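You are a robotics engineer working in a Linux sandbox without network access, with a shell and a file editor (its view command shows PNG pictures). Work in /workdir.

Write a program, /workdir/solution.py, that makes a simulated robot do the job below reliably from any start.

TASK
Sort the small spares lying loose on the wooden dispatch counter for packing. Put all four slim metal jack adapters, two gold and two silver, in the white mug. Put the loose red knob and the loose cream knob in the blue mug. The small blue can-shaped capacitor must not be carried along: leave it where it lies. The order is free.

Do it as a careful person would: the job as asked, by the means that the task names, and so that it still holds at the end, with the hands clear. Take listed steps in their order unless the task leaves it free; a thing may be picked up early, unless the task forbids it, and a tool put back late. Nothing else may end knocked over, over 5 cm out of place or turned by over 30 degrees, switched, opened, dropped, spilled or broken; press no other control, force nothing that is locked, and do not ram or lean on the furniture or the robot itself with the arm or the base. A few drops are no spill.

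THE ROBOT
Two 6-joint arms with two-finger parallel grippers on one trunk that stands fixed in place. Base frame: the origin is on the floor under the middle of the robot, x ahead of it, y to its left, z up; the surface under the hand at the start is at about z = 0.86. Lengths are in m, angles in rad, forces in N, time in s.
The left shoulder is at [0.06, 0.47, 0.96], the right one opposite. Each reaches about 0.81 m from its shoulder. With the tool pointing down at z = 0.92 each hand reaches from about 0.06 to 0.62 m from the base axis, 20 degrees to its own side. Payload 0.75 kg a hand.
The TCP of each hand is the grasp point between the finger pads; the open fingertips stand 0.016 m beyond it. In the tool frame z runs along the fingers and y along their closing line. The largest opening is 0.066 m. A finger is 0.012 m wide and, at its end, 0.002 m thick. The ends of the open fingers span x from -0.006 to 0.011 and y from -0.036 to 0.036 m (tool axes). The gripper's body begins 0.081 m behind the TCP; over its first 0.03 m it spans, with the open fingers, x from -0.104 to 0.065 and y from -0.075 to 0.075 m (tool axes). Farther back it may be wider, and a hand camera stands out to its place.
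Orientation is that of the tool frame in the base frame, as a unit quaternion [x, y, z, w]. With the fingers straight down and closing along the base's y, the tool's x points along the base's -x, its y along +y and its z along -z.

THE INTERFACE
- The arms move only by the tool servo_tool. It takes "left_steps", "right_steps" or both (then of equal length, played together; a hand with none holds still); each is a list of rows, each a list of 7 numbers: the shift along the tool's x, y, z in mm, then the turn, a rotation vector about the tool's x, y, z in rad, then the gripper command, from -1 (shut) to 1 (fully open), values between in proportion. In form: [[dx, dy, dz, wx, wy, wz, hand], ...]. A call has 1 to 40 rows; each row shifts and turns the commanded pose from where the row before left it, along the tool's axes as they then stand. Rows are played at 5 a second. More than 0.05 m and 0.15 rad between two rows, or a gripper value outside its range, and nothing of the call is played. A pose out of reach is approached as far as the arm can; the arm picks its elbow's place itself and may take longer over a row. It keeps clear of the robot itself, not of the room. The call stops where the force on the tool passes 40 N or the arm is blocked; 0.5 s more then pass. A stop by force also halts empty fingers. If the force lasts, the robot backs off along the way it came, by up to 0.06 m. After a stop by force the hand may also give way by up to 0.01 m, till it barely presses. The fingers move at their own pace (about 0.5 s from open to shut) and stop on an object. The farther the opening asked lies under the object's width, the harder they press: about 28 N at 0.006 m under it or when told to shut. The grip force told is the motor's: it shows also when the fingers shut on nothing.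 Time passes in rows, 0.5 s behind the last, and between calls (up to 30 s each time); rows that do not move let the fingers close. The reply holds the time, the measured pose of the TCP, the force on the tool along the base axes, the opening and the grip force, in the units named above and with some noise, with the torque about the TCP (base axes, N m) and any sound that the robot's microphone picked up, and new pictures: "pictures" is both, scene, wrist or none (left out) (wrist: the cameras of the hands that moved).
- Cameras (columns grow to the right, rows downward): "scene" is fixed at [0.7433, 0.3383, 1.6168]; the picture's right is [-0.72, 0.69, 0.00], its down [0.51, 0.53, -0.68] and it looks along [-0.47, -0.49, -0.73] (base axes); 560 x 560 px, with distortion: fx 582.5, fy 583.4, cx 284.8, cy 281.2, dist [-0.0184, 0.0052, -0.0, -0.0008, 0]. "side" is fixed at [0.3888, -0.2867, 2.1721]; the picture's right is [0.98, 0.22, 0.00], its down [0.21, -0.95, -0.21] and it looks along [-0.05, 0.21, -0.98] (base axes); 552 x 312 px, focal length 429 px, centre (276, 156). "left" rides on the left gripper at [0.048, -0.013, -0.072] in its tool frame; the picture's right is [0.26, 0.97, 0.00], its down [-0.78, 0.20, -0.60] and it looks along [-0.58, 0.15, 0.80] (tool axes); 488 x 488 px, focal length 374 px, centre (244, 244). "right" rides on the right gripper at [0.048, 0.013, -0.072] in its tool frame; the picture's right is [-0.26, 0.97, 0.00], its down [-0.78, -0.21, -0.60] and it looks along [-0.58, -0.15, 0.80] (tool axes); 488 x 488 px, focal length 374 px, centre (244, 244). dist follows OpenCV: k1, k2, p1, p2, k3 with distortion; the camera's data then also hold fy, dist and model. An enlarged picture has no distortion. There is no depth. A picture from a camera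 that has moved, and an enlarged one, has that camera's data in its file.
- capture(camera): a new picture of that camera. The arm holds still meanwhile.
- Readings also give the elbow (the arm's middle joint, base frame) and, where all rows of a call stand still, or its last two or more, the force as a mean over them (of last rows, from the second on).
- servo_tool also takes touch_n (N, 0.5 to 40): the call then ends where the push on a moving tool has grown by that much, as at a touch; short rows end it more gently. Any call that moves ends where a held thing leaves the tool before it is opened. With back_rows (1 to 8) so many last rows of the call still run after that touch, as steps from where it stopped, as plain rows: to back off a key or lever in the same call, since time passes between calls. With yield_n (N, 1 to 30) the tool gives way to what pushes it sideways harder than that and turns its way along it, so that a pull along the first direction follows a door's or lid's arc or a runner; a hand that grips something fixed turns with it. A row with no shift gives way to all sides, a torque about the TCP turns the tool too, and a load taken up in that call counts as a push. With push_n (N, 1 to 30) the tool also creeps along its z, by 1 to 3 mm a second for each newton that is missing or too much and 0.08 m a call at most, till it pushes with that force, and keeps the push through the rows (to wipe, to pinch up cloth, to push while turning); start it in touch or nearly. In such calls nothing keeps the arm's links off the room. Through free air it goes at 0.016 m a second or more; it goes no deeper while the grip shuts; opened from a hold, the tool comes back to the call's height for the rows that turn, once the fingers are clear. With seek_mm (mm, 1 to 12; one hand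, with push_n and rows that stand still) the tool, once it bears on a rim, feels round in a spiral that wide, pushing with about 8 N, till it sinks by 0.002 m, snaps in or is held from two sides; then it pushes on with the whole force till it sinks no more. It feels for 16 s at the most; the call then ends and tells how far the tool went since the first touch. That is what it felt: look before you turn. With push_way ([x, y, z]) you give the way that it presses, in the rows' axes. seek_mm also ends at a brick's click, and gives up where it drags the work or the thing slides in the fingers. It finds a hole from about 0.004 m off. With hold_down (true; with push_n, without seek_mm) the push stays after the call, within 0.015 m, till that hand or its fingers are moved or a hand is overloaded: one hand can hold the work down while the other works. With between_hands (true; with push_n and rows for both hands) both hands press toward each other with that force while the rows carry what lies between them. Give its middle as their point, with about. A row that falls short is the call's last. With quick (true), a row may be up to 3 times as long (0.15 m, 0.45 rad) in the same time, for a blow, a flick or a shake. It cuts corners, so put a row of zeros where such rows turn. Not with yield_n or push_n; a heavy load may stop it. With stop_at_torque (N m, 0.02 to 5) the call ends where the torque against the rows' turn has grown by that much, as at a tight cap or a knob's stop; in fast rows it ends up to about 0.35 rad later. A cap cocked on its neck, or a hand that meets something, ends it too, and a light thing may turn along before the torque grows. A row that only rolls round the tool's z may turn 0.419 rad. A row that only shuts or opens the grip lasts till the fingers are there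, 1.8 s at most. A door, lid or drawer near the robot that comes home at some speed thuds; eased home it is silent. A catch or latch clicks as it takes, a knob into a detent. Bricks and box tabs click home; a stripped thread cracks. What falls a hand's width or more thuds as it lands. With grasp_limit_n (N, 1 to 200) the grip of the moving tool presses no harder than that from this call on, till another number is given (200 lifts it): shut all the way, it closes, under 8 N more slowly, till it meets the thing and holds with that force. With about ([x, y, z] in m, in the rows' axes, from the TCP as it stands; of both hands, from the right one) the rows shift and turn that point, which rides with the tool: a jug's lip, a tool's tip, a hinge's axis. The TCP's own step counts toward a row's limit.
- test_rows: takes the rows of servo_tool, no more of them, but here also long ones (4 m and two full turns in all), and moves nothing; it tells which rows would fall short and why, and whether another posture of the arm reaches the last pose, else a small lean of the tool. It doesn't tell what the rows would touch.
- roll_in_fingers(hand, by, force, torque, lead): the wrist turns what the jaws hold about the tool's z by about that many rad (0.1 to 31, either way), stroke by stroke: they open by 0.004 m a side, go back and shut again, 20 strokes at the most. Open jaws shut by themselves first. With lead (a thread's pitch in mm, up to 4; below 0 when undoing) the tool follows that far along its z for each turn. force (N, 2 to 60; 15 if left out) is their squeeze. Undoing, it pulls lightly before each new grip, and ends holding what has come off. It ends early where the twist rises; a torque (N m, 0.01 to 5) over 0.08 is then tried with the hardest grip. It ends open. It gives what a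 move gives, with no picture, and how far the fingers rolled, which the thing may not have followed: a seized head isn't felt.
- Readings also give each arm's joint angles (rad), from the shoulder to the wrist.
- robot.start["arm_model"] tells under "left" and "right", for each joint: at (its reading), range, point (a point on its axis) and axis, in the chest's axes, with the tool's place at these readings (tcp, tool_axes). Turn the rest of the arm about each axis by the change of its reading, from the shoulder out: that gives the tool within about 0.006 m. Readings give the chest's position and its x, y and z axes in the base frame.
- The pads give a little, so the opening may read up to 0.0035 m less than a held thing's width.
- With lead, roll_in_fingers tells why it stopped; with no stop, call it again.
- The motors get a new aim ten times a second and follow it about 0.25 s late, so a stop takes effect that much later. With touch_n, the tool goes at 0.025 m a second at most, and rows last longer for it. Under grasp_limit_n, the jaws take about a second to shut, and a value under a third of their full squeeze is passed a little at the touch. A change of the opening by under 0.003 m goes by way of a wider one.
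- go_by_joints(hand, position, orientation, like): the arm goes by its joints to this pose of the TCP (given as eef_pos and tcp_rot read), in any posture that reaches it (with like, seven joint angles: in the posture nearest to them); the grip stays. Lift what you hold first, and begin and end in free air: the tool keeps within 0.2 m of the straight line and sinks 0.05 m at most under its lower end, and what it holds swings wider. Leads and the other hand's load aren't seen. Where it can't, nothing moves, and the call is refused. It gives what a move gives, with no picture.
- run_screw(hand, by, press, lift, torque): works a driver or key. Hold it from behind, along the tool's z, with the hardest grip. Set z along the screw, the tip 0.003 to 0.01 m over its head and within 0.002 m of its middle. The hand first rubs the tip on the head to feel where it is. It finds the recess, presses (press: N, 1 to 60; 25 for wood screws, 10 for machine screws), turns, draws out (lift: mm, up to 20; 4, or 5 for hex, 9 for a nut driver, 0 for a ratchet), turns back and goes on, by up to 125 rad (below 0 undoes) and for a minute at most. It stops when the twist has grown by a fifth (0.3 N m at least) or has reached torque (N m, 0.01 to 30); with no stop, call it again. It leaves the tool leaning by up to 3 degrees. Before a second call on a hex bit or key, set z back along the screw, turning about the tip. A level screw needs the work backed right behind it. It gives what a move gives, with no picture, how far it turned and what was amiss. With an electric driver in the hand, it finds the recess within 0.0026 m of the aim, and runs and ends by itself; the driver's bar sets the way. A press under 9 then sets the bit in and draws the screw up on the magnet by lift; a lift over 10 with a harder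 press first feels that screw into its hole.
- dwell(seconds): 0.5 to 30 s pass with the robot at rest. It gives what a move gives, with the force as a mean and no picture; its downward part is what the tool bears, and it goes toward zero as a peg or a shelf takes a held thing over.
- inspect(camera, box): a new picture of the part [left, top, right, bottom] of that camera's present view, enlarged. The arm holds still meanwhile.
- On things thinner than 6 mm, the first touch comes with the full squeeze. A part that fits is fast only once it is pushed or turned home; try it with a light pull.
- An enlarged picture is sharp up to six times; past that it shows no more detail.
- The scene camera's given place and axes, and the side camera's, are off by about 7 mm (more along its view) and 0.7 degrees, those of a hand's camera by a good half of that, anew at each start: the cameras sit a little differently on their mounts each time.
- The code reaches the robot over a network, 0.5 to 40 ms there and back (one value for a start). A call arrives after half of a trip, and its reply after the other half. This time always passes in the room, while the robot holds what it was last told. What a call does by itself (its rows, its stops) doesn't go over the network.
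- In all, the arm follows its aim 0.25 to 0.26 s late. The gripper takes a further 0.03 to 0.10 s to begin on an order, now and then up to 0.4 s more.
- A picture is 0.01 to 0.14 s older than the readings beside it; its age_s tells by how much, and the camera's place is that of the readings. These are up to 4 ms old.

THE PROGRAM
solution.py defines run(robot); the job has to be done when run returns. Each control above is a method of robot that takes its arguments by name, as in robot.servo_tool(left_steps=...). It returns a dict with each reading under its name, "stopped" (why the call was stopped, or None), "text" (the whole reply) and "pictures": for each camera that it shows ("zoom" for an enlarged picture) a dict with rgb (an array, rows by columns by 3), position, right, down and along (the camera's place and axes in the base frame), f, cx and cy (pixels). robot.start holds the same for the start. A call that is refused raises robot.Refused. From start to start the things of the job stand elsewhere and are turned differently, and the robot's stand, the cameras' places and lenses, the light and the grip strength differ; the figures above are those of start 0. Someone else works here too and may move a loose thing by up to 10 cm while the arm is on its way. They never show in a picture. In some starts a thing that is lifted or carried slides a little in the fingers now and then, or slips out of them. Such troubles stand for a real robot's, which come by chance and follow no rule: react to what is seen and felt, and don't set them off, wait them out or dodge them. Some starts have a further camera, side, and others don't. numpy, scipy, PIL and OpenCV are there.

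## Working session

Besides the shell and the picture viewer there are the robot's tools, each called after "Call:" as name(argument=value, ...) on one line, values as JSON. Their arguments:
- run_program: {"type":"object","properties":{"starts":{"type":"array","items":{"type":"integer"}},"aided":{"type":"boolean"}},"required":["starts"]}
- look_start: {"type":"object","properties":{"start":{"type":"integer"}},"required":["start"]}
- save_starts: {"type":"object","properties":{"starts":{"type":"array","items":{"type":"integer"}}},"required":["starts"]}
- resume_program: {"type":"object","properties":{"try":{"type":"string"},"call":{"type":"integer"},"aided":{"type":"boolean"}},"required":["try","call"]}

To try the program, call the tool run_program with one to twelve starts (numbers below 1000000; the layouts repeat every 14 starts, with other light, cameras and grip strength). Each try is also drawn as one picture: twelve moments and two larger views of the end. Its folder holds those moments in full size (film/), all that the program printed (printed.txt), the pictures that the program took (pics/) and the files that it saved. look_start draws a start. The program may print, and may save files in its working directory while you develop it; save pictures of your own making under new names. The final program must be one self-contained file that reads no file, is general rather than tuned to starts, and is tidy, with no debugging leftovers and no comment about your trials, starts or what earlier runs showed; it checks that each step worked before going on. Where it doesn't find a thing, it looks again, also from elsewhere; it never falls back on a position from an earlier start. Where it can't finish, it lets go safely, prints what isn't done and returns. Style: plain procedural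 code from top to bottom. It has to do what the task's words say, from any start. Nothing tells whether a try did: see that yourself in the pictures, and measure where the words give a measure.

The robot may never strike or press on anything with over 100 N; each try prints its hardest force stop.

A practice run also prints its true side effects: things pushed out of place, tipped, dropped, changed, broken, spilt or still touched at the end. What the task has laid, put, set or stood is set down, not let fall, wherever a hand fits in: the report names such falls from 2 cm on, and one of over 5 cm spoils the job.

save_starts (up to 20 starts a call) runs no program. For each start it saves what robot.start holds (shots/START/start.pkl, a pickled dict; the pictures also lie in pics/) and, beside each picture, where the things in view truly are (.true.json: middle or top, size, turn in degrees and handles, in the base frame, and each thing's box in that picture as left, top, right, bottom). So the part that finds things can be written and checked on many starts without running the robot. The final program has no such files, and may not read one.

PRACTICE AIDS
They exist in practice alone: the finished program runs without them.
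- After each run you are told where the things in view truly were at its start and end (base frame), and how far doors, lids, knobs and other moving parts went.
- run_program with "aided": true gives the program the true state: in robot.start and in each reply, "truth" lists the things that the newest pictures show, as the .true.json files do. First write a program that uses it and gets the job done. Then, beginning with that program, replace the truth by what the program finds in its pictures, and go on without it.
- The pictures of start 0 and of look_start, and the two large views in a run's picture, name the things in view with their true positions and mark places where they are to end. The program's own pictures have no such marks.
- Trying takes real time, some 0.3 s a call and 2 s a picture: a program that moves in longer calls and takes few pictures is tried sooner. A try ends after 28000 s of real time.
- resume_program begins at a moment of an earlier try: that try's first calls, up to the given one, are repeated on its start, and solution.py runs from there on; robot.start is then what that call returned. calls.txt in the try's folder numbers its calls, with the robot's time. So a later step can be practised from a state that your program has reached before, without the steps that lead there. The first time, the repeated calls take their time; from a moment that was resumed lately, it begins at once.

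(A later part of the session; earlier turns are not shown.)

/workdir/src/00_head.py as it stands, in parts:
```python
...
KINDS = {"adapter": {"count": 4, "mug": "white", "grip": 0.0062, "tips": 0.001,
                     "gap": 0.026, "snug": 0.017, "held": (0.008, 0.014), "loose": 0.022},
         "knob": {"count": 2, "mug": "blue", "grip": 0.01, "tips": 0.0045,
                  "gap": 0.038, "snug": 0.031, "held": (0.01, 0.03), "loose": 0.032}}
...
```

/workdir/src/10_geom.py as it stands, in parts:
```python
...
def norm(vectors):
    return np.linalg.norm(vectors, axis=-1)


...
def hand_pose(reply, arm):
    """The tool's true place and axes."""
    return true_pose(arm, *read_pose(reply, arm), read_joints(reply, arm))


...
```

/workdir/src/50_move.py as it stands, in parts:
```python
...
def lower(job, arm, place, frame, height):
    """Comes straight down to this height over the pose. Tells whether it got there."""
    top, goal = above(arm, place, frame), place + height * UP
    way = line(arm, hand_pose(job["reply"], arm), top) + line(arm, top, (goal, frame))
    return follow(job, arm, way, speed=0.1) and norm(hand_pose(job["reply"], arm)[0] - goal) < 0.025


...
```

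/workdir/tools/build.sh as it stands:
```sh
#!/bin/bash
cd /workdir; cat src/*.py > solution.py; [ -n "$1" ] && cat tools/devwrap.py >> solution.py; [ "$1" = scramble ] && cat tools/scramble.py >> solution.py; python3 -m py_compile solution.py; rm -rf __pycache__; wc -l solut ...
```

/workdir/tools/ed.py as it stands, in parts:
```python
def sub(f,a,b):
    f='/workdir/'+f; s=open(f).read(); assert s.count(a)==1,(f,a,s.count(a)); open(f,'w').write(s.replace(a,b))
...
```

```bash
cd /workdir && cat src/20_view.py src/40_find.py
```

```text
# ---------------------------------------------------------------- pictures

def project(view, points):
    """The pixels at which the view shows these points."""
    rays = (points - view["place"]) @ (view["frame"] @ view["lens"].T)
    return rays[..., :2] / np.maximum(rays[..., 2:], 1e-3)


def unproject(view, pixels):
    """The points of the counter that these pixels show."""
    to_ray = view["frame"] @ np.linalg.inv(view["lens"])
    rays = pixels @ to_ray[:, :2].T + to_ray[:, 2]
    return view["place"] + rays * (COUNTER_Z - view["place"][2]) / rays[..., 2:]


def level_grid(height, low=AREA_LOW, high=AREA_HIGH, step=CELL):
    """Points at this height over the counter, x by y."""
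    xs, ys = (np.arange(low[axis], high[axis] - step / 2, step) for axis in (0, 1))
    return np.stack(np.broadcast_arrays(xs[:, None], ys, COUNTER_Z + height), axis=-1)


def sample(view, layer, grid):
    """What a layer of the view holds where the grid's points appear in it."""
    return cv2.remap(layer.astype(np.float32), project(view, grid).astype(np.float32), None, cv2.INTER_LINEAR)


def blur(values, weights, width):
    """The weighted mean of the values around each cell."""
    weights = weights.astype(np.float32)
    return cv2.GaussianBlur(values * weights, (0, 0), width) / (cv2.GaussianBlur(weights, (0, 0), width) + 1e-3)


def outline(view, points):
    """The pixels that a convex solid with these corners covers."""
    covered = np.zeros(view["rgb"].shape[:2], np.uint8)
    points = points[(points - view["place"]) @ view["frame"][:, 2] > 0.01]
    if len(points):
        cv2.fillConvexPoly(covered, cv2.convexHull(project(view, points).astype(np.int32)), 1)
    return cv2.dilate(covered, np.ones((9, 9), np.uint8)) > 0


def colours(view):
    """The redness, yellowness and brightness of each pixel."""
    red, green, blue = cv2.split(np.log(cv2.GaussianBlur(view["rgb"].astype(np.float32), (0, 0), 0.8) + 4))
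    return np.dstack([red - green, green - blue, green])


def make_view(arm, reply):
    """The hand camera's picture in this reply, with the camera's pose and lens."""
    picture = reply["pictures"][arm["name"]]
    frame = rot(rotvec(np.column_stack([picture["right"], picture["down"], picture["along"]])))
    lens = np.array([[picture["f"], 0, picture["cx"] - 0.5], [0, picture["f"], picture["cy"] - 0.5], [0, 0, 1]])
    view = {"arm": arm, "reply": reply, "joints": read_joints(reply, arm), "rgb": np.asarray(picture["rgb"]),
            "read": (np.array(picture["position"]), frame), "lens": lens}
    correct_view(view)
    return view


def correct_view(view):
    """Puts the view's camera where the calibration says that it was."""
    (place, frame), mount = view["read"], view["arm"]["error"][9:]
    place, frame = place + frame @ mount[:3], frame @ rot(mount[3:])
    view["place"], view["frame"] = true_pose(view["arm"], place, frame, view["joints"])


def wood_colour(views):
    """How the counter looks to the camera that took these views."""
    grid = level_grid(0, step=0.004)
    samples = np.concatenate([sample(view, colours(view), grid).reshape(-1, 3) for view in views])
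    wood = np.array([0.37, 0.5, 4.4])
    for spread in ([0.2, 0.3, 1.0], [0.1, 0.2, 0.8], [0.07, 0.15, 0.7]):
        wood = np.median(samples[(abs(samples - wood) < spread).all(axis=1)], axis=0)
    return wood


def add_layers(view):
    """Adds the colours relative to the wood nearby, how unlike wood they are, and where the hand hides nothing."""
    arm = view["arm"]
    place, frame = hand_pose(view["reply"], arm)
    solids = [*finger_points(view["reply"][arm["name"] + "_finger_gap"]), arm["load"]]
    view["clear"] = ~np.any([outline(view, place + solid @ frame.T) for solid in solids], axis=0)
    tints = colours(view) - arm["wood"]
    wood = (abs(tints) < [0.12, 0.3, 0.9]).all(axis=-1) & view["clear"]
    red, yellow, bright = (layer - cv2.resize(blur(layer[::4, ::4], wood[::4, ::4], 10), wood.shape[::-1])
                           for layer in cv2.split(tints))
    unlike = norm(np.dstack([(red - 0.2 * yellow) / 0.055, yellow / 0.12, np.maximum(bright / 0.3, -bright / 0.6)]))
    view["layers"] = np.dstack([red, yellow, bright, np.clip(unlike - 1, 0, 1)]).astype(np.float16)


def top_view(views, grid, mugs=()):
    """The mean of the views' layers at the grid's points, and where any view sees them past hands and mugs."""
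    total, weights = 0, 1e-6
    for view in views:
        clear = view["clear"].copy()
        for mug in mugs:
            for solid in mug_points(mug):
                clear &= ~outline(view, solid)
        rays = view["place"] - grid
        weight = (sample(view, clear, grid) > 0.99) * rays[..., 2] / norm(rays) ** 2
        total, weights = total + weight[..., None] * sample(view, view["layers"], grid), weights + weight
    return *cv2.split((total / weights[..., None]).astype(np.float32)), weights > 0.5


# ---------------------------------------------------------------- finding things

def disc(radius):
    return cv2.getStructuringElement(cv2.MORPH_ELLIPSE, (2 * round(radius / CELL) + 1,) * 2)


def correlate(layer, kernel):
    return cv2.filter2D(layer.astype(np.float32), -1, kernel.astype(np.float32), borderType=cv2.BORDER_CONSTANT)


def peak(scores):
    return np.unravel_index(np.argmax(scores), scores.shape)


def look_up(layer, points):
    """What a map of the counter holds at these points."""
    cells = np.clip(np.round((points[..., :2] - AREA_LOW) / CELL).astype(int), 0, np.array(layer.shape) - 1)
    return layer[cells[..., 0], cells[..., 1]]


def rim_scores(views, grid):
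    """How well a mug's bright rim, or its inner half, fits about each of the grid's points, from -1 to 1."""
    _, _, bright, _, seen = top_view(views, grid)
    ridge = seen * np.clip((bright - blur(bright, seen, 3)) / 0.1, -1, 1)
    rings = [abs(norm(STENCIL) - MUG_RADIUS + share * MUG_WALL) < 0.0008 for share in (0.5, 0.8)]
    return np.max([correlate(ridge, ring) / np.maximum(correlate(seen, ring), 0.35 * ring.sum()) for ring in rings], 0)


def check_mug(view, place):
    """How far from this place the view shows a mug's rim. None where it shows none near it."""
    grid = level_grid(MUG_HEIGHT, place - 0.06, place + 0.06)
    scores = rim_scores([view], grid) * (norm(grid - place) < 0.008)
    return grid[peak(scores)] - place if scores.max() > 0.4 else None


def handle_way(views, place):
    """The direction in which the handle of the mug at this place stands out."""
    ways = heading(np.radians(np.arange(0, 360, 3)))
    arc = np.linspace(-1.0, 1.0, 9)[:, None]
    bows = place + ways[:, None] * (MUG_RADIUS + 0.031 * np.cos(arc)) + UP * (0.028 * np.sin(arc) - 0.045)
    pale = np.maximum(-top_view(views, bows, [{"place": place, "handle": 0 * UP}])[0], 0).mean(axis=1)
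    return ways[np.argmax(pale - 0.4 * (np.roll(pale, 6) + np.roll(pale, -6)))]


def find_mugs(views):
    """The mugs by colour, each with the middle of its rim and its handle's direction."""
    grid = level_grid(MUG_HEIGHT)
    scores, mugs = rim_scores(views, grid), {}
    while scores.max() > 0.5 and len(mugs) < 2:
        place = grid[peak(scores)]
        if sum(check_mug(view, place) is not None for view in views) >= 3:
            red = top_view(views, level_grid(0.01, place - 0.02, place + 0.02))[0].mean()
            mugs.setdefault("blue" if red < -0.3 else "white", {"place": place, "handle": handle_way(views, place)})
        scores[norm(grid - place) < 1.8 * MUG_RADIUS] = 0
    return mugs


def near_mug(mug, radius):
    """The cells of the counter's map within this radius of the mug's axis."""
    return norm(level_grid(MUG_HEIGHT) - mug["place"]) < radius


def counter_view(views, mugs):
    """The top view of the counter, in which the mugs' shadows count as bare wood."""
    red, yellow, bright, unlike, seen = top_view(views, level_grid(0.006), mugs.values())
    shade = np.any([near_mug(mug, 0.12) for mug in mugs.values()], axis=0) & (bright < 0)
    shade &= (abs(red + 0.11 * bright) < 0.06 * (1 - bright)) & (abs(yellow + 0.22 * bright) < 0.06 * (2 - bright))
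    unlike[ndimage.binary_opening(shade, disc(0.003))] = 0
    return red, yellow, bright, unlike, seen


def footprint(kind, way):
    """The cells that a knob, or an adapter with its pin pointing this way, covers about its grip point."""
    if kind == "knob":
        return norm(STENCIL) < 0.0135
    along, across = STENCIL @ way, abs(STENCIL @ np.cross(UP, way))
    return (abs(along) < 0.0145) & (across < 0.0062) | (along > 0) & (along < 0.0435) & (across < 0.0032)


def has_spare_colours(kind, red, yellow, bright):
    """Whether these tints are those of a red or cream knob, or of a gold or silver adapter."""
    if np.percentile(red + yellow, 20) < -0.77:     # the blue capacitor
        return False
    colourless = -0.3 < np.median(red) < -0.07
    if kind == "knob":
        return np.median(red) > 0.45 or colourless and np.median(bright) > 0
    return np.percentile(yellow - red, 85) > 0.24 or colourless


def find_spares(views, mugs, least):
    """The spares on the counter whose outline fits by at least this share, the clearest first."""
    grid = level_grid(0)
    *tints, unlike, seen = counter_view(views, mugs)
    bare = seen & (unlike < 0.25)
    tints = [tint - blur(tint, bare, 12) for tint in tints]
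    framed = np.pad(np.where(seen, unlike, 1), 40, constant_values=1)
    small = seen * cv2.morphologyEx(framed, cv2.MORPH_TOPHAT, disc(0.019))[40:-40, 40:-40]
    shapes = [("knob", heading(0.0))] + [("adapter", way) for way in heading(np.radians(np.arange(0, 360, 5)))]
    scores, best = np.zeros_like(small), np.zeros(small.shape, int)
    for index, shape in enumerate(shapes):
        inside = footprint(*shape)
        around = abs(CELL * ndimage.distance_transform_edt(~inside) - 0.0055) < 0.0025
        score = correlate(small, inside / inside.sum() - around / around.sum())
        best[score > scores] = index
        scores = np.maximum(scores, score)
    scores *= cv2.dilate(cv2.erode(bare.astype(np.uint8), disc(0.008)), disc(0.04)) * (grid[..., 0] < FARTHEST_PICK)
    spares = []
    while scores.max() > least:
        cell = peak(scores)
        kind, way = shapes[best[cell]]
        points = grid[cell] + STENCIL[footprint(kind, way)]
        if has_spare_colours(kind, *(look_up(tint, points[look_up(seen, points)]) for tint in tints)):
            place = np.r_[grid[cell][:2], COUNTER_Z + KINDS[kind]["grip"]]
            spares.append({"kind": kind, "place": place, "way": way, "score": scores[cell]})
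        for along in (0, 0.02 * (kind == "adapter")):
            scores[norm(grid - grid[cell] - along * way) < 0.026] = 0
    return spares


def map_counter(views, mugs, spares):
    """How tall the things on the counter are, mugs and spares aside, and how far each cell is from the front edge."""
    grid = level_grid(0)
    red, yellow, _, unlike, seen = counter_view(views, mugs)
    taken = ~seen | (cv2.GaussianBlur(unlike, (0, 0), 2) > np.where(red > 0.02, 0.2, 0.5))
    bare = ndimage.binary_opening(~taken, iterations=6)
    slope, front = stats.siegelslopes(*grid[bare.argmax(axis=0), np.arange(bare.shape[1])][bare.any(axis=0)][::5, :2].T)
    inland = grid[..., 0] - front - slope * grid[..., 1]
    taken &= (inland > 0.004) & ~cover([spare_points(spare) for spare in spares], 0.005)
    taken = ndimage.binary_fill_holes(cv2.morphologyEx(taken.astype(np.uint8), cv2.MORPH_OPEN, disc(0.007)))
    labels, count = ndimage.label(taken)
    blobs = np.arange(count + 1)
    standing = taken & (ndimage.sum(taken, labels, blobs)[labels] * CELL ** 2 > 0.001)
    wooden = (ndimage.mean(seen & (abs(red - 0.12) < 0.12) & (abs(yellow - 0.1) < 0.15), labels, blobs) > 0.5)[labels]
    heights = np.where(taken & wooden, 0.08, 0.025 * taken)
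    for height in (0.03, 0.045, 0.06):
        grid = level_grid(height)
        for view in views:
            standing &= sample(view, view["clear"] & (view["layers"][..., 3] == 0), grid) < 0.99
        heights[standing & ~wooden] = height + 0.015
    return heights, inland


def cover(solids, margin=0.0):
    """The cells of the counter's map under convex solids with these corners."""
    covered = np.zeros(np.round((AREA_HIGH - AREA_LOW) / CELL).astype(int), np.uint8)
    for points in solids:
        cells = np.round((points[:, :2] - AREA_LOW) / CELL)
        cv2.fillConvexPoly(covered, cv2.convexHull(cells[:, ::-1].astype(np.int32)), 1)
    return cv2.dilate(covered, disc(margin)) > 0
```

```bash
cd /workdir && cp -r src src_v5 && cat tools/ed.py && python3 - <<'E'
import sys; sys.path.insert(0,'tools')
from ed import *
sub('src/50_move.py', "norm(hand_pose(job[\"reply\"], arm)[0] - goal) < 0.025", "norm(hand_pose(job[\"reply\"], arm)[0] - goal) < 0.04")
sub('src/00_head.py', '"grip": 0.01, "tips": 0.0045', '"grip": 0.0125, "tips": 0.0045')
E
grep -n "goal) <" src/50_move.py; grep -n '"grip"' src/*.py; cat tools/mkjobs.py; cat tools/t_plans.py; ls /tmp/job_*.pkl
```

```text
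def sub(f,a,b):
    f='/workdir/'+f; s=open(f).read(); assert s.count(a)==1,(f,a,s.count(a)); open(f,'w').write(s.replace(a,b))
def fun(f,name,text):
    import re
    f='/workdir/'+f; s=open(f).read(); a=s.index('def %s('%name); m=re.search(r'\n\n\n|\n*\Z',s[a:]); open(f,'w').write(s[:a]+text.strip('\n')+s[a+m.start():])
91:    return follow(job, arm, way, speed=0.1) and norm(hand_pose(job["reply"], arm)[0] - goal) < 0.04
src/00_head.py:33:KINDS = {"adapter": {"count": 4, "mug": "white", "grip": 0.0062, "tips": 0.001,
src/00_head.py:35:         "knob": {"count": 2, "mug": "blue", "grip": 0.0125, "tips": 0.0045,
src/40_find.py:113:            place = np.r_[grid[cell][:2], COUNTER_Z + KINDS[kind]["grip"]]
import sys; sys.path.insert(0,'/workdir/tools')
from replay import *
S=source()
for d in sys.argv[1:]:
    L=load(d)
    job={"robot": Fake(L), "reply": L[0][2], "arms": [S.make_arm(L[0][2], n) for n in ("left", "right")],"calibrated": False, "to do": {"adapter": 4, "knob": 2}, "spares": [], "failed grasps": [], "idle": 0}
    S.survey(job,0); del job['robot']; job['reply']={k:v for k,v in job['reply'].items() if k!='pictures'}
    pickle.dump(job,open('/tmp/job_%02d.pkl'%(int(d.split('start')[1])%14),'wb')); print(d,len(job['spares']))
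import sys; sys.path.insert(0,'/workdir/tools')
from replay import *
S=source()
for f in sorted(glob.glob('/tmp/job_*.pkl')):
    job=pickle.load(open(f,'rb')); out=[]
    for s in list(job['spares']):
        tops=S.obstacle_tops(job,s); pl=S.plan_move(job,s,tops)
        if pl is None: out.append('NONE'); continue
        c=S.plan_direct(job,pl[0],s,tops)
        out.append('%s%s %.0f/%.0f l%.0f%s'%(s['kind'][0],pl[0]['name'][0].upper(),c[0],min(c[1],99),abs(np.degrees(np.arcsin(pl[1][1][2,1]))),'' if pl[2] else ' RELAY'))
        job['spares']=[o for o in job['spares'] if o is not s]
    print(f[-6:-4],' | '.join(out),flush=True)
/tmp/job_00.pkl
/tmp/job_01.pkl
/tmp/job_02.pkl
/tmp/job_03.pkl
/tmp/job_04.pkl
/tmp/job_05.pkl
/tmp/job_06.pkl
/tmp/job_07.pkl
/tmp/job_08.pkl
/tmp/job_09.pkl
/tmp/job_10.pkl
/tmp/job_11.pkl
/tmp/job_12.pkl
/tmp/job_13.pkl
```

```bash
cd /workdir && python3 - <<'E'
import sys,glob,pickle; sys.path.insert(0,'tools')
from replay import *
S=source()
for f in sorted(glob.glob('/tmp/job_*.pkl')):
    job=pickle.load(open(f,'rb'))
    for s in job['spares']: s['place'][2]=S.COUNTER_Z+S.KINDS[s['kind']]['grip']
    pickle.dump(job,open(f,'wb'))
E
time python3 tools/t_plans.py && tools/build.sh dev
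```

```text
00 aR 0/-1 l0 | aR 2/0 l12 | kL 0/0 l0 | kL 0/0 l0 | aR 1/-1 l4 | aR 0/-1 l0
01 aR 1/-2 l0 | aR 0/-1 l0 | kL 1/3 l4 | kR 0/-0 l0 | aR 0/-1 l0 | aR 0/-1 l4
02 aR 0/-1 l0 | aR 0/-1 l0 | kL 0/-0 l0 | aR 0/-1 l0 | kR 0/6 l0 RELAY | aR 5/-2 l16
03 aR 0/-1 l0 | kR 0/0 l0 | aR 1/-1 l4 | aR 0/-1 l0 | kR 0/0 l0 | aR 0/-1 l0
04 aR 1/-1 l0 | aR 0/-1 l4 | kL 0/0 l0 | kL 0/0 l0 | aR 0/-1 l0 | aR 0/-1 l0
05 aR 0/-1 l0 | aR 0/-1 l0 | aR 0/-2 l0 | aR 0/-1 l0 | kR 0/3 l0 | kL 0/1 l0
06 aR 2/-1 l12 | kR 0/0 l0 | aR 0/-1 l0 | aR 0/-1 l0 | aR 0/-1 l0 | kL 0/2 l0
07 aR 2/1 l0 | aR 0/-0 l0 | kL 0/0 l0 | aR 0/-1 l0 | aR 0/-0 l0 | kL 0/0 l0
08 aR 11/-1 l24 | aR 0/-1 l0 | aR 2/-1 l8 | kL 1/1 l0 | aR 0/-1 l0 | kL 0/1 l0
09 aR 0/-1 l0 | kR 0/3 l0 | aR 0/-1 l0 | aR 5/0 l16 | aR 0/-1 l0 | kL 0/0 l0
10 aR 1/-1 l8 | kL 0/0 l0 | aR 0/-1 l0 | aR 0/-1 l0 | aR 0/-1 l0 | kL 0/0 l0
11 aR 1/-1 l4 | aR 0/-1 l4 | aR 0/-1 l0 | kR 0/-1 l0 | kR 0/-1 l0 | aR 0/-1 l0
12 aR 0/-1 l0 | aR 0/-1 l0 | kL 0/0 l0 | kL 0/0 l0 | aR 0/-1 l0 | aR 0/-1 l0
13 aR 0/-1 l0 | aR 0/-1 l0 | aR 0/-1 l0 | kR 0/0 l0 | kR 2/0 l0 | aR 0/-1 l0
1060 solution.py
real	2m10.164s
user	2m47.867s
sys	0m0.397s
```

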